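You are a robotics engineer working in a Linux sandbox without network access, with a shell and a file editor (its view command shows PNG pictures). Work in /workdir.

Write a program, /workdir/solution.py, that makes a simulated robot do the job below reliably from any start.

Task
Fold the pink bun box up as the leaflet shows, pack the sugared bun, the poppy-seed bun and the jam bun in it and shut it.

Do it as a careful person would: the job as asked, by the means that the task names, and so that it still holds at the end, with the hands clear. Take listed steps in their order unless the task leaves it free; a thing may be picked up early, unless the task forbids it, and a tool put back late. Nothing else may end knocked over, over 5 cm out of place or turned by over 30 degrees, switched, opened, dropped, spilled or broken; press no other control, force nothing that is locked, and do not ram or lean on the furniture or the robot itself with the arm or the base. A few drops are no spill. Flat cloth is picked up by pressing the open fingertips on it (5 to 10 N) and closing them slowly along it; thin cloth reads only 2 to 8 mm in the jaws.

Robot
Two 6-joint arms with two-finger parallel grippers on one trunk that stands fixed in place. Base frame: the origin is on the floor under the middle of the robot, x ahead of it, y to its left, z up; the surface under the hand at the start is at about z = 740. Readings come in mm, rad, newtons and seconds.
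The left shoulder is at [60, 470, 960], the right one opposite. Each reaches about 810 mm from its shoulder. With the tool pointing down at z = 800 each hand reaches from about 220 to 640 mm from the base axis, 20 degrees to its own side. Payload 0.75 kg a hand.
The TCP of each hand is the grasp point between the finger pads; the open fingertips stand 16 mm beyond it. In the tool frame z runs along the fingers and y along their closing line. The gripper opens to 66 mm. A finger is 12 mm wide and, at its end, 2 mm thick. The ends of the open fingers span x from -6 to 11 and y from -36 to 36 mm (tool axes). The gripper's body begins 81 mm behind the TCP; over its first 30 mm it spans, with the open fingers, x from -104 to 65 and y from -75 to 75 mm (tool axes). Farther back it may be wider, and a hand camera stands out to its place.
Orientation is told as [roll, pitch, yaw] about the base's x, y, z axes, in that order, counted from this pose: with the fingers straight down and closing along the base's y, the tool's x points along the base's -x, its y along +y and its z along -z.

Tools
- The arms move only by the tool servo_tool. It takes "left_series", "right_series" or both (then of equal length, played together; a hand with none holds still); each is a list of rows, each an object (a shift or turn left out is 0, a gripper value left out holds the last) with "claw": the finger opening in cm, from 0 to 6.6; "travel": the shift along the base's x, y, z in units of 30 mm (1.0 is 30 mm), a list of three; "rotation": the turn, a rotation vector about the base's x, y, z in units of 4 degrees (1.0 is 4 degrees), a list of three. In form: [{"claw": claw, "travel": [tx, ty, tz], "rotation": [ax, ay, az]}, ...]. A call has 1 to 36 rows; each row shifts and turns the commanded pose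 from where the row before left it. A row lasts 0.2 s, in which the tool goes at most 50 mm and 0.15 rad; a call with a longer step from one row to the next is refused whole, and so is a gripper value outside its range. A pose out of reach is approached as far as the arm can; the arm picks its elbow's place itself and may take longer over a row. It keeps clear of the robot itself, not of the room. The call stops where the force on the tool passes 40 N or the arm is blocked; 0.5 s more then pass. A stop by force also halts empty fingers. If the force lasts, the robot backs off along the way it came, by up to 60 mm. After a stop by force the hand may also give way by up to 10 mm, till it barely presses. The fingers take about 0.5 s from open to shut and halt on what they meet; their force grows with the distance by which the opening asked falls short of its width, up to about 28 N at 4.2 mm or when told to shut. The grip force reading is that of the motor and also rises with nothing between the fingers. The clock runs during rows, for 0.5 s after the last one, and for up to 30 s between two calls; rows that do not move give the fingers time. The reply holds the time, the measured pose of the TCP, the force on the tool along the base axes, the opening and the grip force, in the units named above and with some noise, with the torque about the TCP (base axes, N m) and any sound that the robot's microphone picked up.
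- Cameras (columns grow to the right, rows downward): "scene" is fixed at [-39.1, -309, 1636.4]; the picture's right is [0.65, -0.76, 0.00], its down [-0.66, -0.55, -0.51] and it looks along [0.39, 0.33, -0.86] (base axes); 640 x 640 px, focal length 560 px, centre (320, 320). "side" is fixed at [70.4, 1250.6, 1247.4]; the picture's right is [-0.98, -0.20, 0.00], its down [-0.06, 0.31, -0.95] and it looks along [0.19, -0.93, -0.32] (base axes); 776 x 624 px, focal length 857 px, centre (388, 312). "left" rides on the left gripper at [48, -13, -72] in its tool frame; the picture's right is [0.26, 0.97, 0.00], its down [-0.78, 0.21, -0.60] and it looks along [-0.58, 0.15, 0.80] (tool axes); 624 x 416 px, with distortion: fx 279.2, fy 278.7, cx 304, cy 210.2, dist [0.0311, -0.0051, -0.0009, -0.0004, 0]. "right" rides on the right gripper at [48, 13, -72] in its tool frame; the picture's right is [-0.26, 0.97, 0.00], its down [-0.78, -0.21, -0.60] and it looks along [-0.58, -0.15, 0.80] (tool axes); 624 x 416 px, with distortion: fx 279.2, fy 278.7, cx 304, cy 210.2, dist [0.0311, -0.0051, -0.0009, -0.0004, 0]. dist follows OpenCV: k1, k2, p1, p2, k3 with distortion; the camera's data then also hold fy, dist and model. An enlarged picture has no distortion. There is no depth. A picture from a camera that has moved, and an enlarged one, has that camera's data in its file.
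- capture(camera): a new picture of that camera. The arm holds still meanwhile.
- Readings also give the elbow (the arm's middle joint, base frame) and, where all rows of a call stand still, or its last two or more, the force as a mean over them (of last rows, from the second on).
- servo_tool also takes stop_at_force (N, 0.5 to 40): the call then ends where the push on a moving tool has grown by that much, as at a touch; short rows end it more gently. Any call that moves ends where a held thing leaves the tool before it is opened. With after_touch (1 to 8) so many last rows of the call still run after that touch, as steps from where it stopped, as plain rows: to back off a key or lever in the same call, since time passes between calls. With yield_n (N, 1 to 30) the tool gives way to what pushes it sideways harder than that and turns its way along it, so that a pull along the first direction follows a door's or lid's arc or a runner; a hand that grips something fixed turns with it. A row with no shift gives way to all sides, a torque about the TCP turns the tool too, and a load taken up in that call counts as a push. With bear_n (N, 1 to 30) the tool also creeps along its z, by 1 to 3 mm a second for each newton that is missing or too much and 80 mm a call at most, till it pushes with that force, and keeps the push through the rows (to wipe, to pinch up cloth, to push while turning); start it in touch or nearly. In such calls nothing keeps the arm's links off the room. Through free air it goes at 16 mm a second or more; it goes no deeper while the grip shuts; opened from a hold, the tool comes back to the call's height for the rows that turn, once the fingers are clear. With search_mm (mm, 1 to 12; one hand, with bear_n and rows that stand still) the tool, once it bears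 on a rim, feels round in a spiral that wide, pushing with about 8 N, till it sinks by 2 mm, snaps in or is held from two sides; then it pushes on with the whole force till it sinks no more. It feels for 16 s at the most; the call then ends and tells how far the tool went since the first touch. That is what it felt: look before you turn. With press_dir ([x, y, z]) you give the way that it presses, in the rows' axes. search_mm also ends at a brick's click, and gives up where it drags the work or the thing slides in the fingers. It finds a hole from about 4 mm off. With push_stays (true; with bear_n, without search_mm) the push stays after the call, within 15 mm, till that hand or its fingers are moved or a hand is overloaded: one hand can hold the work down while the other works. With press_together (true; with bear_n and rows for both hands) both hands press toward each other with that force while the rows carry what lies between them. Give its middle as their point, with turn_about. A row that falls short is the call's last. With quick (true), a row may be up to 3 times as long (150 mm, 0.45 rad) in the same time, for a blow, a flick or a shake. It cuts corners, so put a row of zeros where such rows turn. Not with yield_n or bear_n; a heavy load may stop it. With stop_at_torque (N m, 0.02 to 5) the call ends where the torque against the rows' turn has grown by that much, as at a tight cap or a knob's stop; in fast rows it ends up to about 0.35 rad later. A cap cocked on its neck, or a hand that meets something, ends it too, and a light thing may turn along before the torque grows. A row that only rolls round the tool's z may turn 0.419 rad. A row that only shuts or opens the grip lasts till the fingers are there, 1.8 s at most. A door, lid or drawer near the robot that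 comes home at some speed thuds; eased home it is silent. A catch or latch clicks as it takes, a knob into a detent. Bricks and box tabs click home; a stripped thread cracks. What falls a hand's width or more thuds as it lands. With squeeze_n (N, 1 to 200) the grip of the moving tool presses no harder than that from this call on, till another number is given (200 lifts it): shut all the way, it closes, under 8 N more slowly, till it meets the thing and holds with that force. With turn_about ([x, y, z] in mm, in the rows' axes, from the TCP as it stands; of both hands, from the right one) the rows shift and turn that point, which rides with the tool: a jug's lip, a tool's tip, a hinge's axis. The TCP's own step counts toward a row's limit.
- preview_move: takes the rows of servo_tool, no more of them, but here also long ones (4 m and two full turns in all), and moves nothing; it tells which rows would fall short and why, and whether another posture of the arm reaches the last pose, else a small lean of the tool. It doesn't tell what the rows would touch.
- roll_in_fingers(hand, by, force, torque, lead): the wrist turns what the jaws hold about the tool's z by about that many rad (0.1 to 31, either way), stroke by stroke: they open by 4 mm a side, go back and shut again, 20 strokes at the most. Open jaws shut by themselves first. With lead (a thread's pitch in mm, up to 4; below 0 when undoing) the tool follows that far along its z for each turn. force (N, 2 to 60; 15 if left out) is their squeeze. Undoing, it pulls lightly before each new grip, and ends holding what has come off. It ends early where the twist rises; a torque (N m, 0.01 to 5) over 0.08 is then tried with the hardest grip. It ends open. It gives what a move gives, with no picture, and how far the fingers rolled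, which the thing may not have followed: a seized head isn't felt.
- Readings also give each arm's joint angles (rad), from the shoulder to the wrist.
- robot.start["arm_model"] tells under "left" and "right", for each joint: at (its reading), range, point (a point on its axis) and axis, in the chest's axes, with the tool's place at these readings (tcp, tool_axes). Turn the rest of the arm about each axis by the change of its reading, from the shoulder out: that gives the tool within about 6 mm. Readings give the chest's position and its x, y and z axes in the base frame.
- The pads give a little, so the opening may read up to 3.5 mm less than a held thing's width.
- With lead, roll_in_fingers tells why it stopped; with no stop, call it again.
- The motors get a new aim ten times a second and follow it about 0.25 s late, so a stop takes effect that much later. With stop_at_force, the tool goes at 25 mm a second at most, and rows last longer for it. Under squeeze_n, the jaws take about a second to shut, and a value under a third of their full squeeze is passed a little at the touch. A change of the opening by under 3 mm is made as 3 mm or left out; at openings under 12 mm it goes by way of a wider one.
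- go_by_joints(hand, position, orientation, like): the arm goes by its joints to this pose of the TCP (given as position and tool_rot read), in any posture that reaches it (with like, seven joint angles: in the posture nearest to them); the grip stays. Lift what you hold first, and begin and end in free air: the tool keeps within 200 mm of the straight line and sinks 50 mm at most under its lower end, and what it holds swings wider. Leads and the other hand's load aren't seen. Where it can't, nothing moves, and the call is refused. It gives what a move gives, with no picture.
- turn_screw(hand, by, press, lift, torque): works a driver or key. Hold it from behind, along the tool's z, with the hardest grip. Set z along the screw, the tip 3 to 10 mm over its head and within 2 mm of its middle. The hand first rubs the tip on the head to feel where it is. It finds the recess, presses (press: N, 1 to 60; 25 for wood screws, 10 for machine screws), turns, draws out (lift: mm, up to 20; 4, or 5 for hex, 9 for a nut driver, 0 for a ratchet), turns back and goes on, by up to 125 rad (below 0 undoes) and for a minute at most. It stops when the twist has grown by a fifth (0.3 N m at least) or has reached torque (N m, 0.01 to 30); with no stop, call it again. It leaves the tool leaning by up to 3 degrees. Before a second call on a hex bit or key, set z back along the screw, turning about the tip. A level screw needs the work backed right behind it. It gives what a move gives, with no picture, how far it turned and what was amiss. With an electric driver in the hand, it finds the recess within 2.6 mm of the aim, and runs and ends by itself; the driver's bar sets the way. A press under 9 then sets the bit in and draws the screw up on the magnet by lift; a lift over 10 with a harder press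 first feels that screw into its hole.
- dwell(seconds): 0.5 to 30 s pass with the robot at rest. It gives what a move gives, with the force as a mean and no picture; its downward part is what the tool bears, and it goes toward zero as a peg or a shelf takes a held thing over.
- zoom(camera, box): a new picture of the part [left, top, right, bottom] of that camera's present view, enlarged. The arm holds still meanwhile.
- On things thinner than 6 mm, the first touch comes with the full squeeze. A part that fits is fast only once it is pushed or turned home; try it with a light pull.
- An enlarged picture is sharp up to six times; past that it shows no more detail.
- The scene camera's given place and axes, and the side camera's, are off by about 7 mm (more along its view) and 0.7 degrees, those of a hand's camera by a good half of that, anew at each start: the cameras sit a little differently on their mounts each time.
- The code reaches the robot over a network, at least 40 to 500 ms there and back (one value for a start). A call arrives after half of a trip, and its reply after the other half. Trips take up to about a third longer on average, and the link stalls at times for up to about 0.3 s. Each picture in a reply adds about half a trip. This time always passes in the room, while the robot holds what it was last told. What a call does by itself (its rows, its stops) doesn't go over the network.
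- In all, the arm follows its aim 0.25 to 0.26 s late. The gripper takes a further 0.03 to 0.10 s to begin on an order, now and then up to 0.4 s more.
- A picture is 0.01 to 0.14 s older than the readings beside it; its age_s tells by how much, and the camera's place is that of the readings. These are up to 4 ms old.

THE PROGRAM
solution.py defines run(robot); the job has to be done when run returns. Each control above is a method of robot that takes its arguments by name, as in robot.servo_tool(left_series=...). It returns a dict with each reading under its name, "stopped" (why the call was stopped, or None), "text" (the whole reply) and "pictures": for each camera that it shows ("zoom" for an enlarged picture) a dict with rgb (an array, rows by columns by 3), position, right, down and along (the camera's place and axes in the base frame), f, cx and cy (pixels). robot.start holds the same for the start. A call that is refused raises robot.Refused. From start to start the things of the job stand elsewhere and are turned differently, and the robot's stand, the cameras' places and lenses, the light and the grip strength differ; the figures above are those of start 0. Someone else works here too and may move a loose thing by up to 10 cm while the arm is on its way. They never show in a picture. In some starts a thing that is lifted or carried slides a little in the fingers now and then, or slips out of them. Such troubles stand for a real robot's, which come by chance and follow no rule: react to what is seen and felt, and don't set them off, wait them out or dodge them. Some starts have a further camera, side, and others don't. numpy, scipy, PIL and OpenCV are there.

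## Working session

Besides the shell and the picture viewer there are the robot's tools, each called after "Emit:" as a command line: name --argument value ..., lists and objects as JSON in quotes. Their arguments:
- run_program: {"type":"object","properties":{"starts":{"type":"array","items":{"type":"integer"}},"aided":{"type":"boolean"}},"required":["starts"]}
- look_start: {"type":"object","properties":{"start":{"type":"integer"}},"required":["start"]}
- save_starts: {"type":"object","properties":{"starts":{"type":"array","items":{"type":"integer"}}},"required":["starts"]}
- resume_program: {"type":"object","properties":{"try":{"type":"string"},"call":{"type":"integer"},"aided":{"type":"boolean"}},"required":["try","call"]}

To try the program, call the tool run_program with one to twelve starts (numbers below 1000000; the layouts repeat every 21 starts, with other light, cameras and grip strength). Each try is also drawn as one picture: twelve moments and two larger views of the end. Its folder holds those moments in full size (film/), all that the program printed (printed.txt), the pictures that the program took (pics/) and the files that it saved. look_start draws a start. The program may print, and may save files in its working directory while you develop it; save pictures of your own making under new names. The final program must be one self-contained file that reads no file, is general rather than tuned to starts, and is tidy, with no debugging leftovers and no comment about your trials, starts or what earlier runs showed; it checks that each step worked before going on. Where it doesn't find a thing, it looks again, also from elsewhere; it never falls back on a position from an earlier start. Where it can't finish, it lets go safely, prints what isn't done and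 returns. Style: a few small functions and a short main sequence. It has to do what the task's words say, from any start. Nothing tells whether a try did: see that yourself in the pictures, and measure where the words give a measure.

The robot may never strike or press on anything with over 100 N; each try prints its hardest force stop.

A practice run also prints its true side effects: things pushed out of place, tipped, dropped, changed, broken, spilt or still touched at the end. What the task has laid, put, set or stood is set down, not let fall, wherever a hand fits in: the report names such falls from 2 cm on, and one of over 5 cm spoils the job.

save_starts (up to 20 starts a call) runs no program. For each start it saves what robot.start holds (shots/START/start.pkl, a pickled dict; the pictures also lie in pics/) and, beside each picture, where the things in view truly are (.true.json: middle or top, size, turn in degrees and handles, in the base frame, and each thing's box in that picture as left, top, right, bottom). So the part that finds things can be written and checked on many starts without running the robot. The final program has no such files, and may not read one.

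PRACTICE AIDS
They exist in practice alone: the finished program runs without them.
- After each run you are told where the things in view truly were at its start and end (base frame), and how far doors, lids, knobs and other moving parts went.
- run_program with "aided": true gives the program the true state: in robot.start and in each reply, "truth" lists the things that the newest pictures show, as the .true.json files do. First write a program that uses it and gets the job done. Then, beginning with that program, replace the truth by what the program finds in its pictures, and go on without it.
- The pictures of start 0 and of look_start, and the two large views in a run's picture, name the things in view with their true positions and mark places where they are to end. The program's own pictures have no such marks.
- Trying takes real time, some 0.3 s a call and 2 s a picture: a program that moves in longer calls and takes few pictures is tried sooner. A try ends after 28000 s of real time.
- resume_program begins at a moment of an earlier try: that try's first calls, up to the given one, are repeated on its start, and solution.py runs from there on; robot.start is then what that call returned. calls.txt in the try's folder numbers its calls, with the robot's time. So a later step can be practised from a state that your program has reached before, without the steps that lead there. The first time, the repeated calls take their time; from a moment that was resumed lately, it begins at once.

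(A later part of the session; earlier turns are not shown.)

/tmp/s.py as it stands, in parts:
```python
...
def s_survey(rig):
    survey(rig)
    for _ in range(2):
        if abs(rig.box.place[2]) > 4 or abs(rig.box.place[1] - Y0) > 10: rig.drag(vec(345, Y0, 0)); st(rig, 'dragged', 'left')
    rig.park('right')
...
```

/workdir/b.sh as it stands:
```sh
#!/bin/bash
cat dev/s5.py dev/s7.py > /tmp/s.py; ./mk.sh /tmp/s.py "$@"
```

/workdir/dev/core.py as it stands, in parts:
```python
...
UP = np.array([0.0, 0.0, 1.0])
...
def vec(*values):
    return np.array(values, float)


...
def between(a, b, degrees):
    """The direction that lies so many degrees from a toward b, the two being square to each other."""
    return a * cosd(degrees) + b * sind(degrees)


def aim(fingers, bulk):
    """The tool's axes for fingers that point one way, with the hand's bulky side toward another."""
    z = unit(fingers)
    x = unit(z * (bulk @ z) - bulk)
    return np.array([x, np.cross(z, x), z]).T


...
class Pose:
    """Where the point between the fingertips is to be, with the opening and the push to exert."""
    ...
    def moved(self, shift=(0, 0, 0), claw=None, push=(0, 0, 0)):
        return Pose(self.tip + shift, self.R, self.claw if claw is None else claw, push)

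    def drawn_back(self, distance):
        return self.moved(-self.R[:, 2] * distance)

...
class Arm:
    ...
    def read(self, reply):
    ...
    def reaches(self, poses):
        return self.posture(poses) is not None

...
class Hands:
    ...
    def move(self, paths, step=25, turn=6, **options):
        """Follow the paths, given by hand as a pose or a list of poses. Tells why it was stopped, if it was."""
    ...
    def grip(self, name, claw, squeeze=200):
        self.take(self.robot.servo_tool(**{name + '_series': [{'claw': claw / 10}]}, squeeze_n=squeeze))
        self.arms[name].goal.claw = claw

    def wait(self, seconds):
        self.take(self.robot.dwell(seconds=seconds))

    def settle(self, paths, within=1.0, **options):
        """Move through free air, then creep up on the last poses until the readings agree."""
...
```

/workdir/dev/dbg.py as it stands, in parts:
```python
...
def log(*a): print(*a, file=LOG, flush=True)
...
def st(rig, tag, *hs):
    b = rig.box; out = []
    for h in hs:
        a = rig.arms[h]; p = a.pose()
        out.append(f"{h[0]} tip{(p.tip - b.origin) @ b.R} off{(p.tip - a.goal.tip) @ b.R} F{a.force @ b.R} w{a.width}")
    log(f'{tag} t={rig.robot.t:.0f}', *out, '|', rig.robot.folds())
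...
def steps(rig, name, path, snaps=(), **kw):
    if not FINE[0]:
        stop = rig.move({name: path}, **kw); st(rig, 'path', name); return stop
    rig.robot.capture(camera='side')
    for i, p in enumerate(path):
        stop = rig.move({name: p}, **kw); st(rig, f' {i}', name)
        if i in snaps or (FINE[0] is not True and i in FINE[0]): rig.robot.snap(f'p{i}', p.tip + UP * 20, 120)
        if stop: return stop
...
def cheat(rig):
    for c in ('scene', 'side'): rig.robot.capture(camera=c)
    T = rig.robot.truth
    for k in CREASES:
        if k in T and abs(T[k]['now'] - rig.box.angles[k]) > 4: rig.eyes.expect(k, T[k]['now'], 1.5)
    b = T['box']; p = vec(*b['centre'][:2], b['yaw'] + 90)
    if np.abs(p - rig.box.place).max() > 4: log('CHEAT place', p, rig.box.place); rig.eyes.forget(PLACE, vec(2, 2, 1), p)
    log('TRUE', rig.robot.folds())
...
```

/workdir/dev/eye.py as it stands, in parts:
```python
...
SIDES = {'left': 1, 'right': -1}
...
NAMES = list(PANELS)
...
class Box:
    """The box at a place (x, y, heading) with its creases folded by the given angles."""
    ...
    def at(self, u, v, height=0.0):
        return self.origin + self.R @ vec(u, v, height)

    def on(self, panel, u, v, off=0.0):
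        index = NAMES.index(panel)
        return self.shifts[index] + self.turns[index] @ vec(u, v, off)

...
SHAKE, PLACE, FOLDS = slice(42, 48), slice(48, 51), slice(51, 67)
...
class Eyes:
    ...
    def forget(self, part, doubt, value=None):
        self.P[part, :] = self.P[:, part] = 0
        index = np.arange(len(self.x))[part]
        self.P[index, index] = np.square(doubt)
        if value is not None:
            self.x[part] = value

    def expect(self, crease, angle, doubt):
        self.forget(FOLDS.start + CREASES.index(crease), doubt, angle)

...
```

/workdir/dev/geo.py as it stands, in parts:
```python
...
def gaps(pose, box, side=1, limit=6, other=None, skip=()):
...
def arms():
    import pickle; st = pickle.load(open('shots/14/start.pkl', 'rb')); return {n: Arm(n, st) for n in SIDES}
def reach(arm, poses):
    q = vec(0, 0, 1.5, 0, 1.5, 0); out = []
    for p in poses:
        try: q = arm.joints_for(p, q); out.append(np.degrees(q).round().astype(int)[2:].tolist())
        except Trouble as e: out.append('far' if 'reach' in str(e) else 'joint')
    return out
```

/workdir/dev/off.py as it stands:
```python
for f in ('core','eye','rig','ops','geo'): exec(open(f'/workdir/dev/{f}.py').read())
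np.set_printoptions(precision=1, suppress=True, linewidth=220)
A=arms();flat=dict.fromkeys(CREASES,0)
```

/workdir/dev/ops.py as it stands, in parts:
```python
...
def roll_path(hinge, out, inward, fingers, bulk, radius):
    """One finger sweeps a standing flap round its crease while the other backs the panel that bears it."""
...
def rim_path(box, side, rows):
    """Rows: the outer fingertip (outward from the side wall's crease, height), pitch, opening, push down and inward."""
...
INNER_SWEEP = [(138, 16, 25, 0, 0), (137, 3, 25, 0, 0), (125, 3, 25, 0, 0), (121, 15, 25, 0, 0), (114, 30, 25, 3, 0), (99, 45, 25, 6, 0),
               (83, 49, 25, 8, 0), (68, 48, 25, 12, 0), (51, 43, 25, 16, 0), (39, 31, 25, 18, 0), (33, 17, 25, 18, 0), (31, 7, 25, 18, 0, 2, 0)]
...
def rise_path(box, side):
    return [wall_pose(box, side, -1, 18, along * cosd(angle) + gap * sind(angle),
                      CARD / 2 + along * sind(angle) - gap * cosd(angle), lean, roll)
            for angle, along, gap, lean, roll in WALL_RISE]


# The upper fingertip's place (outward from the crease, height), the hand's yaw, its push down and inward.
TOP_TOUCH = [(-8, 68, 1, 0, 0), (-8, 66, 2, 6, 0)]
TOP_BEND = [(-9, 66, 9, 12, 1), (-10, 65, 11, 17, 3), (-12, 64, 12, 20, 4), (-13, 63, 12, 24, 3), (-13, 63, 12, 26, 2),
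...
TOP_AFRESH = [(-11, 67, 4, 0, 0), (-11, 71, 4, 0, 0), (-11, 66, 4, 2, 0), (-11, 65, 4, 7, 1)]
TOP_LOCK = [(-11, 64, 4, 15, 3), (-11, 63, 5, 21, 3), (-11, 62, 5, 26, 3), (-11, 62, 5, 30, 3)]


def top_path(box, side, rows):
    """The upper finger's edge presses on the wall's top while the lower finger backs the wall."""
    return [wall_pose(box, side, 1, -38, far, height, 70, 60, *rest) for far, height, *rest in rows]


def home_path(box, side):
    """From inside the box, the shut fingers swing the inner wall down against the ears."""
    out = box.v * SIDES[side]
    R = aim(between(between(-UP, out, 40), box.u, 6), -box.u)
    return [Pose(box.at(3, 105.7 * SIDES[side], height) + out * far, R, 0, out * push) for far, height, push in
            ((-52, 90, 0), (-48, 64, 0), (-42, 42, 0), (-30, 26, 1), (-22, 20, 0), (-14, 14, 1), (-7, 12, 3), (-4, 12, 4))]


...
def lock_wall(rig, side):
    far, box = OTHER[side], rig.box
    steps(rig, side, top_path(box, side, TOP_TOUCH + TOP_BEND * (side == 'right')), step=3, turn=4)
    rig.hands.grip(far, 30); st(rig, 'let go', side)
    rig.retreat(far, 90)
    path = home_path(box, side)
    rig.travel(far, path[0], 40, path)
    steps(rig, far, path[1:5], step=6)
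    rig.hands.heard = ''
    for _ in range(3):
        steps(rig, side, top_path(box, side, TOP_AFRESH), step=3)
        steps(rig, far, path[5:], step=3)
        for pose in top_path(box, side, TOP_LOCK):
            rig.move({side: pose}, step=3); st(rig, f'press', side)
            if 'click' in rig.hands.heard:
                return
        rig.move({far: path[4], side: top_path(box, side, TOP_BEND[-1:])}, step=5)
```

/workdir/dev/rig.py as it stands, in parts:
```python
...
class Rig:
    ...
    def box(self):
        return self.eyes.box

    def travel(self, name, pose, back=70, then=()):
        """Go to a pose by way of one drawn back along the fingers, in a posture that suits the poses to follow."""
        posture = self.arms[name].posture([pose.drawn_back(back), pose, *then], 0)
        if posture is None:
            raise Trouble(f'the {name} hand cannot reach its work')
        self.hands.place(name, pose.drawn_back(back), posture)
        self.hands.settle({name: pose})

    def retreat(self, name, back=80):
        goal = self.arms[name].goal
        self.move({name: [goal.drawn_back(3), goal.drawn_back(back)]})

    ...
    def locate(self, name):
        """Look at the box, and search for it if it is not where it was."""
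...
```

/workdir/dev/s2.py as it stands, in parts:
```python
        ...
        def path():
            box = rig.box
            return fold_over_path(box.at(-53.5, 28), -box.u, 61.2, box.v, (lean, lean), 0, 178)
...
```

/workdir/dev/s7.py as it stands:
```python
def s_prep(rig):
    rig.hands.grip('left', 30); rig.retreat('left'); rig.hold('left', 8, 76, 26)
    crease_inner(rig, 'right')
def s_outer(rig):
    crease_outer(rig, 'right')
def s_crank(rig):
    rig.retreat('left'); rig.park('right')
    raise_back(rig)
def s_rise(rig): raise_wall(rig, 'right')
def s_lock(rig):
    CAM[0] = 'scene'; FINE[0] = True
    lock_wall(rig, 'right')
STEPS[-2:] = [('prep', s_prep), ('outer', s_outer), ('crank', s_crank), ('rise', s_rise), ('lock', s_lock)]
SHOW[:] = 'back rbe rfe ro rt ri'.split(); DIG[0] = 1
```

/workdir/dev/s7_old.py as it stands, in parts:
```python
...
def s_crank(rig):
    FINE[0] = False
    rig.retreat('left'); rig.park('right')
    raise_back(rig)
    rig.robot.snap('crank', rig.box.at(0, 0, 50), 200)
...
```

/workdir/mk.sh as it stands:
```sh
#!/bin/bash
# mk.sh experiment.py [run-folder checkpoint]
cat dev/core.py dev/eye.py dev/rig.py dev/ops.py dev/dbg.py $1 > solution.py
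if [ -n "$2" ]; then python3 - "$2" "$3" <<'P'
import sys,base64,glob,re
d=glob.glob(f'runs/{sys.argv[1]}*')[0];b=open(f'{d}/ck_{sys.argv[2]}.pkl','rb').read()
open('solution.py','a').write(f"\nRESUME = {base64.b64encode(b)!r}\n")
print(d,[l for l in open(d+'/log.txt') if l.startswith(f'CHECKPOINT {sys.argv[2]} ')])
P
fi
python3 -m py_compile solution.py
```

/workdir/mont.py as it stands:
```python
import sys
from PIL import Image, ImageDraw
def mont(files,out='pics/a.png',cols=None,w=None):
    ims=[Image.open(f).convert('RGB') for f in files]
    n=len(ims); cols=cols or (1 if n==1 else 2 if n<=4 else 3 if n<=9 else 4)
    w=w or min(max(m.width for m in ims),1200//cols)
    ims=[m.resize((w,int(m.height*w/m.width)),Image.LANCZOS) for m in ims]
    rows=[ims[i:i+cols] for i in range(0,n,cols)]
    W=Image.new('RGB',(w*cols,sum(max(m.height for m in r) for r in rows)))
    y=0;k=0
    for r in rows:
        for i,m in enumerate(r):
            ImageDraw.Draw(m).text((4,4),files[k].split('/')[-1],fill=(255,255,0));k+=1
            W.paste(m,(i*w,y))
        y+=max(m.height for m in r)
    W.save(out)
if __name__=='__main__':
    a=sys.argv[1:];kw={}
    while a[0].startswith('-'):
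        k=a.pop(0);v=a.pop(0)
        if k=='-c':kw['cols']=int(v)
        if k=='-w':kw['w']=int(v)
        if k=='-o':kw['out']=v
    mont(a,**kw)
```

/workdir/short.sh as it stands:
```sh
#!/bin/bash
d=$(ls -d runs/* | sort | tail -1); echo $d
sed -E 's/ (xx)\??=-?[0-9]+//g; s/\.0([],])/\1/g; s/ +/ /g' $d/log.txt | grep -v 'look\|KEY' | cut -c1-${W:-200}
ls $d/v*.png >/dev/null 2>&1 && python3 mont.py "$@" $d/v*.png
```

```bash
cd /workdir; W=260 ./short.sh
```

```text
runs/069_start10
== lock
 0 t=527 r tip[ -5.9 -102.8 58. ] off[ 1.1 -0.4 1.5] F[-0.2 0.4 -1.4] w65.6 | [357, 197, 741] -3 t0 back?=88.2 rbe=96.7 rfe=89.4 ro=89.0 rt=9.9 ri=92.7
 1 t=529 r tip[ -5.3 -103.6 54.6] off[ 1.9 -0.7 0.1] F[1.3 1.2 4.2] w66.0 | [357, 197, 741] -3 t0 back?=88.2 rbe=96.7 rfe=89.4 ro=88.3 rt=13.8 ri=106.8
 2 t=530 r tip[ -5.5 -108.3 54.4] off[ 2.5 -2.6 -0.1] F[ 1.1 -0.9 9.4] w66.0 | [357, 197, 741] -3 t0 back?=88.2 rbe=96.7 rfe=89.3 ro=87.7 rt=15.4 ri=112.7
 3 t=532 r tip[ -5.7 -108.4 54. ] off[ 2.6 -2.6 0.6] F[ 1.5 -1.7 14.7] w66.0 | [357, 197, 741] -3 t0 back?=88.2 rbe=96.7 rfe=89.4 ro=88.4 rt=17.5 ri=113.6
 4 t=533 r tip[ -6. -104.9 52.6] off[ 2.5 -0.6 0.2] F[ 3.6 2.7 13.5] w66.0 | [357, 197, 741] -3 t0 back?=88.2 rbe=95.2 rfe=90.0 ro=90.4 rt=38.5 ri=113.0
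 5 t=534 r tip[ -6. -104.2 49.7] off[ 2.5 -0.9 -1.8] F[ 3.6 5.2 16. ] w66.0 | [357, 197, 741] -3 t0 back?=88.2 rbe=89.4 rfe=89.4 ro=89.0 rt=90.5 ri=70.8
 6 t=535 r tip[ -6.3 -104.4 49.2] off[ 2.2 -1.2 -2.3] F[ 3.6 6.4 18.5] w66.0 | [357, 197, 741] -3 t0 back?=88.2 rbe=89.4 rfe=89.4 ro=88.9 rt=93.7 ri=59.6
 7 t=537 r tip[ -6.2 -102.7 49.4] off[ 1.8 -1. -3.1] F[3.9 6.4 7.6] w66.0 | [357, 196, 741] -3 t0 back?=88.2 rbe=89.4 rfe=89.4 ro=89.0 rt=94.2 ri=60.5
 8 t=538 r tip[ -6.8 -101.5 50.6] off[ 0.6 -0.9 -2.9] F[2.7 3.5 4. ] w65.8 | [356, 196, 741] -3 t0 back?=88.2 rbe=89.4 rfe=89.4 ro=88.3 rt=81.6 ri=67.2
let go t=540 r tip[ -6.8 -101.6 50.7] off[ 0.6 -1. -2.8] F[3.1 3.5 4.2] w66.0 | [356, 196, 742] -3 t0 back?=88.2 rbe=89.2 rfe=89.4 ro=88.7 rt=78.9 ri=69.7
 0 t=553 l tip[ 4.3 -58.3 66. ] off[ 1.3 -0.6 2. ] F[ 0. -0.5 1. ] w0.0 | [356, 196, 742] -3 t0 back=82.0 rbe=89.2 rfe=89.4 ro=88.6 rt=77.5 ri=69.7
 1 t=555 l tip[ 3.6 -64.7 44.2] off[ 0.6 -1. 2.2] F[ 0.1 0.5 -1. ] w0.0 | [356, 196, 741] -3 t0 back=81.9 rbe=89.2 rfe=89.4 ro=88.6 rt=77.3 ri=69.7
 2 t=557 l tip[ 2.4 -77.7 27.9] off[-0.6 -2. 1.9] F[-2. 1.8 1. ] w0.0 | [356, 196, 742] -3 t0 back=81.9 rbe=89.2 rfe=89.4 ro=88.6 rt=76.9 ri=71.3
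 3 t=558 l tip[ 2.5 -84.2 18.8] off[-0.5 -0.5 -1.2] F[-0.2 0.5 -2. ] w0.0 | [356, 196, 742] -3 t1 back=81.9 rbe=89.3 rfe=89.4 ro=89.0 rt=75.3 ri=85.2
 0 t=560 r tip[ -7.5 -100.1 58.3] off[-0.2 0.9 2.8] F[-2.6 -3.5 1.4] w65.6 | [353, 197, 741] -2 t0 back=80.8 rbe=89.3 rfe=89.4 ro=89.2 rt=64.9 ri=97.7
 1 t=561 r tip[ -8.2 -100.8 60.2] off[-0.8 0.2 0.7] F[ 0.2 1.2 -1.2] w65.6 | [353, 197, 741] -2 t0 back=80.7 rbe=89.3 rfe=89.4 ro=89.2 rt=63.7 ri=98.4
 2 t=563 r tip[ -9. -102.2 52.4] off[-1.6 -1.1 -2.1] F[ 0.5 2.1 -1.1] w65.6 | [353, 197, 741] -1 t0 back=80.7 rbe=89.3 rfe=89.4 ro=89.2 rt=62.9 ri=98.8
 3 t=564 r tip[ -8.8 -101.2 52. ] off[-1.4 -0.2 -1.5] F[1.5 2.5 3.9] w66.0 | [353, 197, 741] -1 t0 back=80.7 rbe=91.4 rfe=89.6 ro=90.0 rt=63.3 ri=98.6
 0 t=566 l tip[ 3.2 -91.5 13.9] off[ 0.2 0.2 -0.1] F[-0.9 1.3 -1.7] w0.0 | [353, 197, 741] -1 t0 back=80.9 rbe=90.4 rfe=89.5 ro=89.8 rt=64.9 ri=105.9
 1 t=568 l tip[ 3. -100.2 13.5] off[-0. -1.5 1.5] F[-1.6 4.3 1.6] w0.0 | [355, 195, 741] -2 t0 back=81.1 rbe=90.1 rfe=89.5 ro=89.9 rt=66.4 ri=113.0
 2 t=569 l tip[ 4. -101.2 12.4] off[1. 0.5 0.4] F[-1. 6.7 0.3] w0.0 | [356, 195, 741] -3 t0 back=81.3 rbe=90.0 rfe=89.5 ro=89.9 rt=66.7 ri=113.3
press t=571 r tip[ -8. -102.3 51.6] off[-0.7 -1.2 -0.9] F[ 1.4 0.9 11.5] w66.0 | [356, 195, 741] -3 t0 back=81.6 rbe=90.0 rfe=89.5 ro=89.9 rt=67.4 ri=112.6
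press t=572 r tip[ -8.1 -104. 51.3] off[-0.7 -2.4 -0.2] F[-1.9 -3.3 18.9] w66.0 | [358, 193, 742] -4 t1 back=81.8 rbe=90.0 rfe=89.5 ro=89.9 rt=70.3 ri=109.8
press t=574 r tip[ -8.2 -103.4 50.5] off[-0.8 -1.9 -0. ] F[-0.6 -4.2 22.4] w66.0 | [358, 193, 741] -4 t0 back=82.1 rbe=90.0 rfe=89.5 ro=89.7 rt=76.5 ri=103.8
press t=575 r tip[ -8.3 -103.4 49.9] off[-0.9 -1.8 -0.5] F[-2.7 -5.3 26.5] w66.0 | [358, 193, 741] -4 t0 back=82.5 rbe=90.0 rfe=89.5 ro=89.7 rt=81.5 ri=98.8
 0 t=579 r tip[ -9.5 -99.7 57.3] off[-2.1 1.3 1.8] F[-1.2 -1.3 0.1] w65.6 | [355, 198, 741] -2 t0 back=80.5 rbe=89.3 rfe=89.4 ro=89.3 rt=61.1 ri=102.8
 1 t=580 r tip[ -8.9 -100.8 59.2] off[-1.5 0.2 -0.3] F[-0.3 0.4 -1.6] w65.6 | [355, 197, 741] -2 t0 back=80.5 rbe=89.3 rfe=89.4 ro=89.3 rt=60.5 ri=102.8
 2 t=582 r tip[ -8.2 -101.3 52.8] off[-0.9 -0.3 -1.7] F[-0.1 -0.2 0.5] w65.6 | [355, 197, 741] -2 t0 back=80.5 rbe=89.3 rfe=89.4 ro=89.3 rt=60.1 ri=102.9
 3 t=583 r tip[ -7.9 -101.6 52.4] off[-0.6 -0.6 -1.1] F[2.5 1.9 3.8] w66.0 | [355, 197, 741] -2 t0 back=80.5 rbe=89.3 rfe=89.4 ro=89.3 rt=60.3 ri=102.4
 0 t=585 l tip[ 3.6 -91.9 13.1] off[ 0.6 -0.2 -0.9] F[-0.5 1.4 -1.3] w0.0 | [356, 196, 742] -3 t0 back=80.6 rbe=89.5 rfe=89.5 ro=89.5 rt=62.1 ri=108.9
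 1 t=587 l tip[ 2.6 -100.2 13.2] off[-0.4 -1.5 1.2] F[ 0.9 2.9 -0.3] w0.0 | [356, 195, 741] -3 t0 back=80.9 rbe=90.2 rfe=89.5 ro=90.0 rt=63.4 ri=115.4
 2 t=588 l tip[ 4.1 -101.5 13.2] off[1.1 0.2 1.2] F[-1.4 5.1 1. ] w0.0 | [356, 195, 741] -3 t0 back=81.1 rbe=90.0 rfe=89.5 ro=90.0 rt=64.2 ri=115.7
press t=590 r tip[ -8. -102.7 51.4] off[-0.7 -1.6 -1. ] F[-1.1 -2.9 13.3] w66.0 | [356, 194, 741] -3 t0 back=81.4 rbe=90.0 rfe=89.5 ro=90.0 rt=65.9 ri=114.1
press t=591 r tip[ -8.1 -103.3 51. ] off[-0.6 -1.7 -0.5] F[ 0.5 -3.7 16.1] w66.0 | [357, 194, 741] -4 t0 back=81.7 rbe=90.0 rfe=89.5 ro=89.9 rt=69.8 ri=110.3
press t=592 r tip[ -8.1 -102.8 50.6] off[-0.6 -1.3 0.1] F[ 1. -3.6 21.6] w66.0 | [358, 194, 741] -4 t0 back=82.1 rbe=90.0 rfe=89.5 ro=89.7 rt=76.8 ri=103.5
press t=594 r tip[ -8.1 -103.6 50. ] off[-0.7 -2. -0.4] F[ 0.5 -2. 25.1] w66.0 | [358, 193, 741] -4 t0 back=82.5 rbe=90.0 rfe=89.5 ro=89.7 rt=81.4 ri=98.9
 0 t=598 r tip[-10.2 -99. 58.6] off[-2.8 2. 3.1] F[ 0.2 -0.7 -0.5] w65.6 | [355, 199, 741] -2 t0 back=80.4 rbe=89.3 rfe=89.4 ro=89.3 rt=60.4 ri=102.8
 1 t=599 r tip[ -8.4 -101.4 60.1] off[-1.1 -0.4 0.6] F[ 1.5 1.7 -2.2] w65.6 | [355, 198, 741] -2 t0 back=80.3 rbe=89.3 rfe=89.4 ro=89.3 rt=59.9 ri=102.8
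 2 t=600 r tip[ -6.4 -102.6 53.8] off[ 0.9 -1.5 -0.7] F[ 1.9 0.8 -0.7] w65.6 | [355, 198, 741] -2 t0 back=80.3 rbe=89.3 rfe=89.4 ro=89.3 rt=59.4 ri=102.9
 3 t=602 r tip[ -6.9 -101.4 52.5] off[ 0.4 -0.3 -1. ] F[ 0.6 -0.9 6.5] w66.0 | [355, 198, 741] -2 t0 back=80.4 rbe=91.6 rfe=89.7 ro=90.2 rt=60.4 ri=102.3
 0 t=604 l tip[ 2.8 -90.2 12.8] off[-0.2 1.5 -1.2] F[-0.8 3.2 -1.6] w0.0 | [355, 198, 741] -2 t0 back=80.6 rbe=91.1 rfe=89.7 ro=90.1 rt=62.4 ri=108.9
 1 t=606 l tip[ 3.6 -98.6 13.4] off[0.6 0.1 1.4] F[-0.9 2.9 -0.3] w0.0 | [359, 196, 741] -4 t0 back=80.9 rbe=90.3 rfe=89.5 ro=90.0 rt=64.3 ri=114.3
 2 t=607 l tip[ 4.1 -100.1 12.2] off[1.1 1.6 0.2] F[-0.7 5.6 -1.1] w0.0 | [359, 196, 741] -4 t0 back=81.2 rbe=90.0 rfe=89.5 ro=90.0 rt=65.1 ri=114.8
press t=608 r tip[ -7.1 -101.7 51.8] off[ 0.3 -0.6 -0.7] F[ 1.1 -0.6 11.2] w66.0 | [359, 196, 741] -4 t0 back=81.4 rbe=90.0 rfe=89.5 ro=89.9 rt=66.9 ri=113.1
press t=610 r tip[ -7.3 -103.4 52. ] off[ 0.1 -1.8 0.5] F[-0.9 -3.3 17.7] w66.0 | [361, 194, 742] -6 t1 back=81.6 rbe=90.0 rfe=89.5 ro=89.9 rt=68.9 ri=111.2
press t=611 r tip[ -7.4 -103.1 51.4] off[ 0.1 -1.6 0.9] F[-1.3 -5.5 23.9] w66.0 | [361, 194, 741] -6 t0 back=81.9 rbe=90.0 rfe=89.5 ro=89.8 rt=73.9 ri=106.3
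press t=612 r tip[ -7.4 -103.2 50.9] off[ 0. -1.6 0.4] F[-1.2 -4.9 27. ] w66.0 | [361, 194, 741] -5 t0 back=82.3 rbe=90.0 rfe=89.5 ro=89.7 rt=79.5 ri=100.8
TRUE [359, 195, 741] -4 t0 back=82.7 rbe=90.1 rfe=89.5 ro=89.7 rt=79.0 ri=100.2
CHECKPOINT lock 378
```

```bash
cd /workdir; python3 - <<'E'
s=open('dev/ops.py').read()
s=s.replace("TOP_LOCK = [(-11, 64, 4, 15, 3), (-11, 63, 5, 21, 3), (-11, 62, 5, 26, 3), (-11, 62, 5, 30, 3)]",
"TOP_LOCK = [(-11, 64, 6, 15, 3), (-12, 63, 9, 21, 3), (-12, 63, 11, 25, 2), (-13, 62, 12, 28, 2), (-13, 62, 12, 32, 2), (-13, 62, 12, 35, 2)]")
s=s.replace('''        for pose in top_path(box, side, TOP_LOCK):
            rig.move({side: pose}, step=3); st(rig, f'press', side)''','''        for pose, pusher in zip(top_path(box, side, TOP_LOCK), (7, 7, 6, 5, 5, 5)):
            rig.move({side: pose, far: path[pusher]}, step=3); st(rig, f'press', side)''')
s=s.replace("for _ in range(3):\n        steps(rig, side, top_path(box, side, TOP_AFRESH)","for _ in range(2):\n        steps(rig, side, top_path(box, side, TOP_AFRESH)")
open('dev/ops.py','w').write(s)
s=open('dev/s7.py').read()
s=s.replace("FINE[0] = True","FINE[0] = False").replace("""    lock_wall(rig, 'right')""","""    lock_wall(rig, 'right')
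def s_free(rig):
    g = rig.arms['left'].goal; rig.move({'left': g.moved(rig.box.v * 25 + UP * 10)}); rig.retreat('left', 90)
    g = rig.arms['right'].goal; rig.move({'right': [g.moved(), g.moved(UP * 15), g.moved(UP * 15).drawn_back(60)]}, step=8)""").replace("('lock', s_lock)]","('lock', s_lock), ('free', s_free)]")
open('dev/s7.py','w').write(s)
E
./b.sh 067 rise
```

```text
runs/067_start10 ['CHECKPOINT rise 310\n']
```

Emit:
resume_program --try "067_start10" --call 310 --aided true

```text
start 10: the program ran to its end; ended at 580 s after 31 calls; force stops 0; side effects: none; picture: runs/070_start10/film.png
truly, at the start (base frame, mm): pink bun box middle [320.0, 189.0, 741.0], turned -112.0 degrees; sugared bun middle [425.0, -267.0, 762.0], turned -126.0 degrees; pink bun box inside top [324.0, 188.0, 742.0], turned -112.0 degrees; poppy-seed bun middle [357.0, -216.0, 762.0], turned -57.0 degrees; jam bun middle [289.0, -165.0, 762.0], turned 14.0 degrees; bun platter middle [357.0, -216.0, 745.0], turned 54.0 degrees; pink bun box right inner wall middle [244.0, 1.0, 741.0], turned to 0.0 degrees (shut 90.0, open 0.0); pink bun box right outer wall middle [269.0, 62.0, 741.0], turned to -0.0 degrees (shut 90.0, open 0.0); pink bun box right front ear middle [196.0, 102.0, 741.0], turned to -0.0 degrees (shut 90.0, open 0.0); pink bun box right wall top middle [256.0, 31.0, 741.0], turned to 0.0 degrees (shut 90.0, open 0.0); pink bun box right back ear middle [349.0, 40.0, 741.0], turned to 0.0 degrees (shut 90.0, open 0.0); pink bun box front wall middle [242.0, 221.0, 741.0], turned to 0.0 degrees (shut 90.0, open 0.0); pink bun box right lid wing middle [432.0, 14.0, 741.0], turned to 0.0 degrees (shut 90.0, open 0.0); pink bun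 box back wall middle [399.0, 157.0, 741.0], turned to -0.0 degrees (shut 90.0, open 0.0); pink bun box lid middle [476.0, 126.0, 741.0], turned to -0.0 degrees (shut 90.0, open 0.0); pink bun box left front ear middle [291.0, 338.0, 741.0], turned to -0.0 degrees (shut 90.0, open 0.0)
truly, at the end (base frame, mm): pink bun box middle [358.0, 195.0, 741.0], turned -94.0 degrees; sugared bun middle [425.0, -267.0, 762.0], turned -126.0 degrees; pink bun box inside top [362.0, 195.0, 742.0], turned -94.0 degrees; poppy-seed bun middle [357.0, -216.0, 762.0], turned -57.0 degrees; jam bun middle [289.0, -165.0, 762.0], turned 14.0 degrees; pink bun box right wall top middle [350.0, 92.0, 803.0], turned to 88.2 degrees (shut 90.0, open 0.0); pink bun box lid middle [421.0, 191.0, 855.0], turned to -0.3 degrees (shut 90.0, open 0.0); pink bun box front wall middle [304.0, 200.0, 772.0], turned to 88.3 degrees (shut 90.0, open 0.0); pink bun box right lid wing middle [412.0, 70.0, 856.0], turned to 0.2 degrees (shut 90.0, open 0.0); pink bun box right outer wall middle [350.0, 90.0, 772.0], turned to 89.6 degrees (shut 90.0, open 0.0); pink bun box right inner wall middle [350.0, 94.0, 773.0], turned to 92.1 degrees (shut 90.0, open 0.0); pink bun box right front ear middle [319.0, 94.0, 771.0], turned to 89.5 degrees (shut 90.0, open 0.0); pink bun box back wall middle [414.0, 191.0, 772.0], turned to 85.3 degrees (shut 90.0, open 0.0); pink bun box right back ear middle [383.0, 90.0, 772.0], turned to 89.5 degrees (shut 90.0, open 0.0); pink bun box tuck flap middle [428.0, 190.0, 935.0], turned to -0.0 degrees (shut 90.0, open 0.0); pink bun box left back ear middle [398.0, 297.0, 772.0], turned to 88.2 degrees (shut 90.0, open 0.0)
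truly, parts that move: pink bun box right inner wall turns from 90 (shut) to 0 (open) degrees: 0 at the start, 0 to 115.8 on the way, 92.1 at the end; pink bun box right outer wall turns from 90 (shut) to 0 (open) degrees: -0 at the start, -0 to 90.4 on the way, 89.6 at the end; pink bun box right front ear turns from 90 (shut) to 0 (open) degrees: -0 at the start, -0 to 90 on the way, 89.5 at the end; pink bun box right wall top turns from 90 (shut) to 0 (open) degrees: 0 at the start, 0 to 88.3 on the way, 88.2 at the end; pink bun box right back ear turns from 90 (shut) to 0 (open) degrees: 0 at the start, 0 to 96.7 on the way, 89.5 at the end; pink bun box front wall turns from 90 (shut) to 0 (open) degrees: 0 at the start, 0 to 88.3 on the way, 88.3 at the end; pink bun box right lid wing turns from 90 (shut) to 0 (open) degrees: 0 at the start, 0 to 0.3 on the way, 0.2 at the end; pink bun box back wall turns from 90 (shut) to 0 (open) degrees: -0 at the start, -0 to 85.3 on the way, 85.3 at the end
```

```bash
cd /workdir; W=260 ./short.sh
```

```text
runs/070_start10
== lock
path t=530 r tip[ -6.2 -101.1 50.7] off[ 1.3 -0.6 -2.8] F[0.9 2.3 5.3] w66.0 | [357, 197, 741] -3 t0 back?=88.2 rbe=89.3 rfe=89.3 ro=88.1 rt=79.8 ri=66.9
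let go t=531 r tip[ -6.3 -101.2 50.7] off[ 1.2 -0.6 -2.7] F[1.5 1.7 5.6] w66.0 | [357, 197, 742] -3 t0 back?=88.2 rbe=89.2 rfe=89.4 ro=88.6 rt=77.8 ri=69.2
path t=546 l tip[ 2. -82. 18.5] off[-1. 1.7 -1.5] F[-1.1 1.9 0. ] w0.0 | [356, 196, 742] -3 t0 back=81.6 rbe=89.3 rfe=89.4 ro=88.9 rt=73.5 ri=85.7
path t=548 r tip[ -8. -101.5 52.3] off[-0.6 -0.5 -1.2] F[1.9 0.6 3.8] w66.0 | [354, 196, 741] -2 t0 back=80.1 rbe=90.2 rfe=89.5 ro=89.5 rt=59.4 ri=99.3
path t=551 l tip[ 3.1 -99.2 12.1] off[0.1 2.5 0.1] F[-0.2 5.2 0. ] w0.0 | [354, 195, 741] -2 t0 back=80.5 rbe=90.5 rfe=89.6 ro=90.1 rt=61.8 ri=115.8
press t=553 r tip[ -8.2 -103.2 51.9] off[-0.6 -1.1 -0.6] F[ 0.6 -3.5 11.4] w66.0 | [357, 193, 741] -3 t0 back=80.8 rbe=90.4 rfe=89.6 ro=90.1 rt=62.9 ri=115.2
press t=554 r tip[ -8.2 -105.2 51.3] off[-0.2 -2.5 -0.2] F[-0.3 -7.6 19.9] w66.0 | [360, 192, 741] -5 t0 back=81.2 rbe=90.1 rfe=89.5 ro=90.0 rt=66.1 ri=113.5
press t=555 r tip[ -8.2 -106.1 50.5] off[ 0.1 -2.4 -1. ] F[ 0.6 -2.6 21.5] w66.0 | [360, 192, 741] -5 t0 back=81.5 rbe=90.3 rfe=89.5 ro=89.9 rt=70.9 ri=108.1
press t=557 r tip[ -8.6 -106.2 49.7] off[-0.1 -2.9 -0.8] F[ 1.3 1.1 22.5] w66.0 | [360, 192, 741] -5 t0 back=82.1 rbe=90.4 rfe=89.5 ro=89.8 rt=78.1 ri=101.1
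press t=558 r tip[ -8.6 -106.1 49.3] off[-0.1 -2.8 -1.2] F[ 1.2 -1.8 27.9] w66.0 | [360, 192, 741] -5 t0 back=82.6 rbe=90.5 rfe=89.5 ro=89.8 rt=83.2 ri=96.1
press t=560 r tip[ -8.6 -106. 49. ] off[-0. -2.8 -1.5] F[ 0.2 -2.5 30.2] w66.0 | [360, 192, 741] -5 t0 back=83.0 rbe=90.6 rfe=89.5 ro=89.8 rt=86.6 ri=92.7
 TEXT 562.1 heard: click, click
path t=565 r tip[ -7.4 -102.5 50.8] off[-0. -1.4 -2.7] F[0.4 0.3 4. ] w66.0 | [352, 196, 741] -1 t0 back=85.2 rbe=89.5 rfe=89.5 ro=89.9 rt=87.7 ri=91.6
path t=567 l tip[ 0.4 -101.9 11.2] off[-2.6 -0.2 -0.8] F[-3.6 5.2 -0.5] w0.0 | [355, 194, 741] -3 t0 back=85.2 rbe=90.0 rfe=90.0 ro=90.4 rt=88.2 ri=92.2
press t=569 r tip[ -7.8 -105.3 50.2] off[-0.2 -3.2 -2.2] F[-0.8 -4.5 13.3] w66.0 | [359, 191, 741] -5 t0 back=85.2 rbe=89.6 rfe=89.6 ro=90.1 rt=88.3 ri=92.2
CHEAT place [359. 191. -5.] [356.1 197.8 -2.2]
TRUE [359, 191, 741] -5 t0 back=85.2 rbe=89.6 rfe?=89.6 ro=90.1 rt=88.3 ri=92.2
CHECKPOINT lock 335
== free
TRUE [358, 195, 741] -4 t0 back=85.3 rbe=89.5 rfe?=89.6 ro=89.6 rt=88.2 ri=92.1
CHECKPOINT free 341
```

```bash
cd /workdir; python3 - <<'E'
s=open('dev/ops.py').read()
s=s.replace("-38, far, height, 70, 60, *rest)","-38, far, height, 65, 60, *rest)")
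i=s.index("TOP_TOUCH = ");j=s.index("def top_path")
s=s[:i]+'''TOP_TOUCH = [(-8, 68, -1, 0, 0), (-8, 65, 0, 6, 0)]
TOP_BEND = [(-9, 65, 7, 12, 1), (-10, 64, 9, 17, 3), (-12, 63, 10, 20, 4), (-13, 62, 10, 24, 3), (-13, 61, 10, 28, 2)]
TOP_KEEP = [(-13, 63, 7, 14, 2), (-12, 64, 3, 9, 1)]
TOP_AFRESH = [(-11, 66, 2, 0, 0), (-11, 70, 2, 0, 0), (-11, 65, 2, 2, 0), (-11, 64, 2, 7, 1)]
TOP_LOCK = [(-11, 63, 4, 15, 3), (-12, 62, 7, 21, 3), (-12, 62, 9, 25, 2), (-13, 61, 10, 29, 1), (-13, 61, 10, 33, 1), (-13, 61, 10, 37, 1)]


'''+s[j:]
s=s.replace('''    rig.hands.grip(far, 30); st(rig, 'let go', side)''','''    rig.hands.wait(4); st(rig, 'bent', side)
    rig.move({side: top_path(box, side, TOP_KEEP)}, step=3)
    rig.hands.grip(far, 30); st(rig, 'let go', side)''').replace("TOP_BEND[-1:]","TOP_KEEP[-1:]")
s=s.replace('''            rig.move({side: pose, far: path[pusher]}, step=3); st(rig, f'press', side)
''','''            rig.move({side: pose, far: path[pusher]}, step=3); st(rig, f'press', side); rig.hands.wait(1); st(rig, f'  wait', side)
''')
open('dev/ops.py','w').write(s)
E
cat > /tmp/o.py <<'E'
exec(open('dev/off.py').read())
ang={**flat,'front':88,'back':83,'left back ear':88,'right back ear':90,'right front ear':90,'right outer':90,'right top':66,'right inner':114,'left front ear':-14}
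box=Box((355,195,-2),ang)
for row in TOP_TOUCH+TOP_AFRESH[-1:]+TOP_LOCK[-1:]:
    p=top_path(box,'right',[row])[0]; print(row,gaps(p,box,-1,7,other=home_path(box,'right')[-1]),reach(A['right'],[p]))
E
python3 /tmp/o.py; ./b.sh 067 rise
```

```text
(-8, 68, -1, 0, 0) {'f+/rfe': 6, 'f+/ro': 4, 'f+/rt': 2, 'f+/ri': 2, 'f+/HAND': 9, 'f-/rbe': 2, 'f-/ro': 1, 'f-/ri': 4, 'f-/HAND': 13} [[89, -64, -37, 72]]
(-8, 65, 0, 6, 0) {'f+/rfe': 4, 'f+/ro': 2, 'f+/rt': 0, 'f+/ri': 0, 'f+/HAND': 8, 'f-/rbe': 3, 'f-/ro': 2, 'f-/ri': 5, 'f-/HAND': 14} [[90, -62, -36, 70]]
(-11, 64, 2, 7, 1) {'f+/rfe': 4, 'f+/ro': 2, 'f+/rt': 0, 'f+/ri': 0, 'f+/HAND': 6, 'f-/rbe': 2, 'f-/ro': 1, 'f-/ri': 4, 'f-/HAND': 12} [[90, -58, -35, 68]]
(-13, 61, 10, 37, 1) {'f+/front': 7, 'f+/rfe': 2, 'f+/ro': 0, 'f+/rt': -2, 'f+/ri': -2, 'f+/HAND': 4, 'c+/HAND': 25, 'f-/rbe': 6, 'f-/ro': 5, 'f-/HAND': 15} [[95, -39, -31, 56]]
runs/067_start10 ['CHECKPOINT rise 310\n']
```

Emit:
resume_program --try "067_start10" --call 310 --aided true

```text
start 10: the program ran to its end; ended at 581 s after 31 calls; force stops 0; side effects: none; picture: runs/071_start10/film.png
truly, at the start (base frame, mm): pink bun box middle [320.0, 189.0, 741.0], turned -112.0 degrees; sugared bun middle [425.0, -267.0, 762.0], turned -126.0 degrees; pink bun box inside top [324.0, 188.0, 742.0], turned -112.0 degrees; poppy-seed bun middle [357.0, -216.0, 762.0], turned -57.0 degrees; jam bun middle [289.0, -165.0, 762.0], turned 14.0 degrees; bun platter middle [357.0, -216.0, 745.0], turned 54.0 degrees; pink bun box right inner wall middle [244.0, 1.0, 741.0], turned to 0.0 degrees (shut 90.0, open 0.0); pink bun box right outer wall middle [269.0, 62.0, 741.0], turned to -0.0 degrees (shut 90.0, open 0.0); pink bun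 box right front ear middle [196.0, 102.0, 741.0], turned to -0.0 degrees (shut 90.0, open 0.0); pink bun box right wall top middle [256.0, 31.0, 741.0], turned to 0.0 degrees (shut 90.0, open 0.0); pink bun box right back ear middle [349.0, 40.0, 741.0], turned to 0.0 degrees (shut 90.0, open 0.0); pink bun box front wall middle [242.0, 221.0, 741.0], turned to 0.0 degrees (shut 90.0, open 0.0); pink bun box right lid wing middle [432.0, 14.0, 741.0], turned to 0.0 degrees (shut 90.0, open 0.0); pink bun box back wall middle [399.0, 157.0, 741.0], turned to -0.0 degrees (shut 90.0, open 0.0); pink bun box lid middle [476.0, 126.0, 741.0], turned to -0.0 degrees (shut 90.0, open 0.0); pink bun box left front ear middle [291.0, 338.0, 741.0], turned to -0.0 degrees (shut 90.0, open 0.0)
truly, at the end (base frame, mm): pink bun box middle [361.0, 191.0, 741.0], turned -95.0 degrees; sugared bun middle [425.0, -267.0, 762.0], turned -126.0 degrees; pink bun box inside top [365.0, 191.0, 742.0], turned -95.0 degrees; poppy-seed bun middle [357.0, -216.0, 762.0], turned -57.0 degrees; jam bun middle [289.0, -165.0, 762.0], turned 14.0 degrees; pink bun box right wall top middle [352.0, 88.0, 803.0], turned to 95.5 degrees (shut 90.0, open 0.0); pink bun box lid middle [425.0, 185.0, 855.0], turned to -0.6 degrees (shut 90.0, open 0.0); pink bun box front wall middle [307.0, 197.0, 772.0], turned to 88.3 degrees (shut 90.0, open 0.0); pink bun box right lid wing middle [413.0, 65.0, 856.0], turned to 0.2 degrees (shut 90.0, open 0.0); pink bun box right outer wall middle [351.0, 86.0, 772.0], turned to 89.6 degrees (shut 90.0, open 0.0); pink bun box right front ear middle [321.0, 91.0, 771.0], turned to 89.5 degrees (shut 90.0, open 0.0); pink bun box right inner wall middle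 [352.0, 91.0, 772.0], turned to 84.2 degrees (shut 90.0, open 0.0); pink bun box back wall middle [417.0, 186.0, 772.0], turned to 85.2 degrees (shut 90.0, open 0.0); pink bun box right back ear middle [384.0, 85.0, 772.0], turned to 89.5 degrees (shut 90.0, open 0.0); pink bun box tuck flap middle [433.0, 185.0, 935.0], turned to -0.0 degrees (shut 90.0, open 0.0); pink bun box left back ear middle [404.0, 292.0, 772.0], turned to 88.3 degrees (shut 90.0, open 0.0)
truly, parts that move: pink bun box right inner wall turns from 90 (shut) to 0 (open) degrees: 0 at the start, 0 to 117.7 on the way, 84.2 at the end; pink bun box right outer wall turns from 90 (shut) to 0 (open) degrees: -0 at the start, -0 to 90.4 on the way, 89.6 at the end; pink bun box right front ear turns from 90 (shut) to 0 (open) degrees: -0 at the start, -0 to 90 on the way, 89.5 at the end; pink bun box right wall top turns from 90 (shut) to 0 (open) degrees: 0 at the start, 0 to 96.1 on the way, 95.5 at the end; pink bun box right back ear turns from 90 (shut) to 0 (open) degrees: 0 at the start, 0 to 96.7 on the way, 89.5 at the end; pink bun box front wall turns from 90 (shut) to 0 (open) degrees: 0 at the start, 0 to 88.3 on the way, 88.3 at the end; pink bun box right lid wing turns from 90 (shut) to 0 (open) degrees: 0 at the start, 0 to 0.3 on the way, 0.2 at the end; pink bun box back wall turns from 90 (shut) to 0 (open) degrees: -0 at the start, -0 to 85.2 on the way, 85.2 at the end
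```

```bash
cd /workdir; W=260 ./short.sh
```

```text
runs/071_start10
== lock
path t=529 r tip[ -8.2 -103.6 50.3] off[ 0.2 -0.4 0.4] F[-0.3 -1.3 23.5] w66.0 | [357, 197, 741] -3 t0 back?=88.2 rbe=89.5 rfe=89.5 ro=90.0 rt=76.7 ri=97.3
bent t=533 r tip[ -8.3 -103.6 50.1] off[ 0.1 -0.4 0.2] F[ 0.6 -0.9 24.3] w66.0 | [357, 197, 741] -3 t0 back?=88.2 rbe=89.5 rfe=89.5 ro=89.8 rt=77.6 ri=95.9
let go t=536 r tip[ -8.2 -100.8 50.7] off[-1. -0.3 -2.2] F[0.4 0.7 6.1] w66.0 | [356, 197, 742] -3 t0 back?=88.2 rbe=89.2 rfe=89.4 ro=88.7 rt=73.1 ri=78.3
path t=549 l tip[ 2.9 -82.4 19.5] off[-0.1 1.3 -0.5] F[-2.4 2.4 -0.4] w0.0 | [356, 197, 742] -2 t0 back=80.6 rbe=89.3 rfe=89.4 ro=89.0 rt=66.6 ri=92.9
path t=552 r tip[ -8.1 -101.2 52. ] off[-0.9 -0.2 -0.9] F[ 1.5 -0.5 4.6] w66.0 | [354, 196, 741] -1 t0 back=79.7 rbe=91.5 rfe=89.7 ro=90.1 rt=54.9 ri=103.5
path t=554 l tip[ 4.3 -98.6 10.1] off[ 1.3 3.1 -1.9] F[ 0.7 6.1 -0.3] w0.0 | [355, 195, 741] -1 t0 back=80.2 rbe=90.6 rfe=89.7 ro=90.1 rt=59.3 ri=117.7
press t=556 r tip[ -7.9 -103. 51.4] off[-0.4 -0.9 -0.5] F[-2.9 -7. 14.3] w66.0 | [358, 193, 741] -3 t0 back=80.6 rbe=90.6 rfe=89.7 ro=90.2 rt=60.5 ri=116.8
 wait t=558 r tip[ -7.9 -103. 51.2] off[-0.5 -0.9 -0.7] F[-2. -5.7 13.6] w66.0 | [358, 193, 741] -3 t0 back=80.9 rbe=90.3 rfe=89.6 ro=90.1 rt=62.8 ri=115.8
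press t=559 r tip[ -8.1 -104.7 50.9] off[-0.2 -2.1 0. ] F[-2.3 -8.4 21. ] w66.0 | [360, 192, 741] -5 t0 back=81.2 rbe=90.1 rfe=89.5 ro=90.0 rt=65.5 ri=113.9
 wait t=561 r tip[ -8.1 -104.6 50.7] off[-0.2 -2. -0.2] F[-1.8 -6.9 20.3] w66.0 | [360, 192, 741] -5 t0 back=81.5 rbe=90.0 rfe=89.5 ro=89.9 rt=68.7 ri=111.3
press t=562 r tip[ -8.3 -105.9 50.4] off[-0.1 -2.2 -0.5] F[ 0.6 -2.1 21.9] w66.0 | [361, 191, 741] -5 t0 back=81.7 rbe=90.0 rfe=89.5 ro=89.8 rt=71.2 ri=108.9
 wait t=564 r tip[ -8.4 -106. 50.1] off[-0.2 -2.3 -0.8] F[ 0.4 -1.3 21.6] w66.0 | [361, 191, 741] -5 t0 back=82.0 rbe=90.0 rfe=89.5 ro=89.8 rt=74.1 ri=106.1
press t=566 r tip[ -8.2 -105.8 49. ] off[ 0.1 -2.6 -0.9] F[ 0.1 -3.6 27.1] w66.0 | [362, 191, 741] -6 t0 back=82.6 rbe=90.7 rfe=89.5 ro=90.0 rt=82.3 ri=97.0
 wait t=567 r tip[ -8.2 -105.8 48.7] off[ 0.1 -2.6 -1.2] F[-0. -2.2 25.1] w66.0 | [362, 191, 741] -6 t0 back=83.2 rbe=90.5 rfe=89.5 ro=89.9 rt=87.0 ri=92.4
 TEXT 568.4 heard: click, click
press t=568 r tip[ -8. -105.3 48.8] off[ 0.3 -2.1 -1.1] F[-0.1 -0.8 27.6] w66.0 | [362, 191, 741] -6 t0 back=83.5 rbe=91.1 rfe=90.0 ro=90.4 rt=88.1 ri=91.3
 wait t=570 r tip[ -8.2 -105.4 48.7] off[ 0.2 -2.2 -1.2] F[ 0.1 0.4 27.9] w66.0 | [362, 191, 741] -6 t0 back=83.8 rbe=90.7 rfe=89.8 ro=90.3 rt=89.8 ri=90.0
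CHEAT place [362. 191. -6.] [356.1 197.8 -2.2]
TRUE [362, 191, 741] -6 t0 back=83.9 rbe=90.6 rfe?=89.8 ro=90.3 rt=90.4 ri=89.6
CHECKPOINT lock 335
== free
TRUE [361, 191, 741] -5 t0 back=85.2 rbe=89.5 rfe?=89.8 ro=89.6 rt=95.5 ri=84.2
CHECKPOINT free 341
```

```bash
cd /workdir; python3 - <<'E'
s=open('dev/ops.py').read()
s=s.replace("rig.hands.wait(4); st(rig, 'bent', side)\n    ","")
s=s.replace("rig.move({side: pose, far: path[pusher]}, step=3); st(rig, f'press', side); rig.hands.wait(1); st(rig, f'  wait', side)","rig.move({side: pose, far: path[pusher]}, step=3)\n            rig.hands.wait(1.5); st(rig, 'press', side)")
s+='''

def wall_grip(box, side, claw):
    return Pose(box.at(-10, 102.8 * SIDES[side], 42), aim(between(-UP, box.u, 28), -box.u), claw)


def carry(rig, side, place):
    """Take a locked side wall between the fingers, slide the box to a place and hold it down there."""
    rig.travel(side, wall_grip(rig.box, side, 50).drawn_back(50), 40)
    rig.locate(side)
    start = rig.box
    rig.hands.settle({side: wall_grip(start, side, 40)})
    rig.hands.grip(side, 0); st(rig, 'gripped', side)
    path = [wall_grip(Box(start.place + (place - start.place) * k / 4, start.angles), side, 0) for k in range(1, 5)]
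    rig.hands.settle({side: path}, step=10, turn=3)
    rig.move({side: path[-1].moved(push=-UP * 18)})
    rig.eyes.forget(PLACE, vec(4, 4, 3), place); st(rig, 'carried', side)
'''
open('dev/ops.py','w').write(s)
s=open('dev/dbg.py').read()
s=s.replace("> 4: rig.eyes.expect(k, T[k]['now'], 1.5)","> 4 and k in rig.robot.fresh: log('CHEAT', k, T[k]['now'], round(rig.box.angles[k])); rig.eyes.expect(k, T[k]['now'], 1.5)")
open('dev/dbg.py','w').write(s)
E
cat > /tmp/o.py <<'E'
exec(open('dev/off.py').read())
ang={**flat,'front':88,'back':85,'left back ear':88,'right back ear':90,'right front ear':90,'right outer':90,'right top':90,'right inner':90,'left front ear':-14}
L,R=A['left'],A['right']
for x in (330,350,380):
 for y in (30,50,70,90,110):
  o=[]
  for h in (-10,0,10):
    box=Box((x,y,h),ang);side='left'
    out, inward = box.v, box.turns[NAMES.index('front')][:, 2]
    hinge = box.on('front', -53.5 - 28, 103.5)
    roll=[roll_path(hinge, out, inward, between(-between(-box.u, UP, 88), -out, lean), -out, 29) for lean in (28, 38)]
    r=[any(L.reaches([p[0].drawn_back(115)]+p) for p in roll),L.reaches(rim_path(box,side,INNER_SWEEP)),L.reaches(rise_path(box,side)+top_path(box,side,TOP_BEND)),R.reaches(home_path(box,side)),R.reaches([wall_grip(box,'right',0)])]
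    o.append(''.join('x' if k else '.' for k in r))
  print(x,y,*o)
for y in (170,190,210): print(y,[R.reaches([wall_grip(Box((x,y,0),ang),'right',0).drawn_back(d) for d in (90,0)]) for x in (340,360,380)])
box=Box((350,70,0),ang)
print(gaps(wall_grip(box,'right',40),box,-1,12),gaps(wall_grip(box,'right',50).drawn_back(50),box,-1,12))
E
python3 /tmp/o.py
```

```text
330 30 xxxxx xxxxx xxxxx
330 50 xxxxx xxxxx xxxxx
330 70 xxxxx xxxxx xxxxx
330 90 xxx.x xxx.x xxx.x
330 110 xxx.x xxx.x xxx.x
350 30 xxxxx xxxxx xxxxx
350 50 xxxxx xxxxx xxxxx
350 70 xxxxx xxxxx xxxxx
350 90 xxx.x xxx.x xxx.x
350 110 xxx.x xxx.x xxx.x
380 30 xxxxx xxxxx xxxxx
380 50 xxxxx xxxxx x.xxx
380 70 xxx.x xxx.x xxx.x
380 90 xxx.x xxx.x xxx.x
380 110 xxx.x xxx.x xxx.x
170 [True, True, True]
190 [True, True, False]
210 [False, False, False]
{'f-/front': 7, 'd405/STAND': 4} {'d405/STAND': -4}
```

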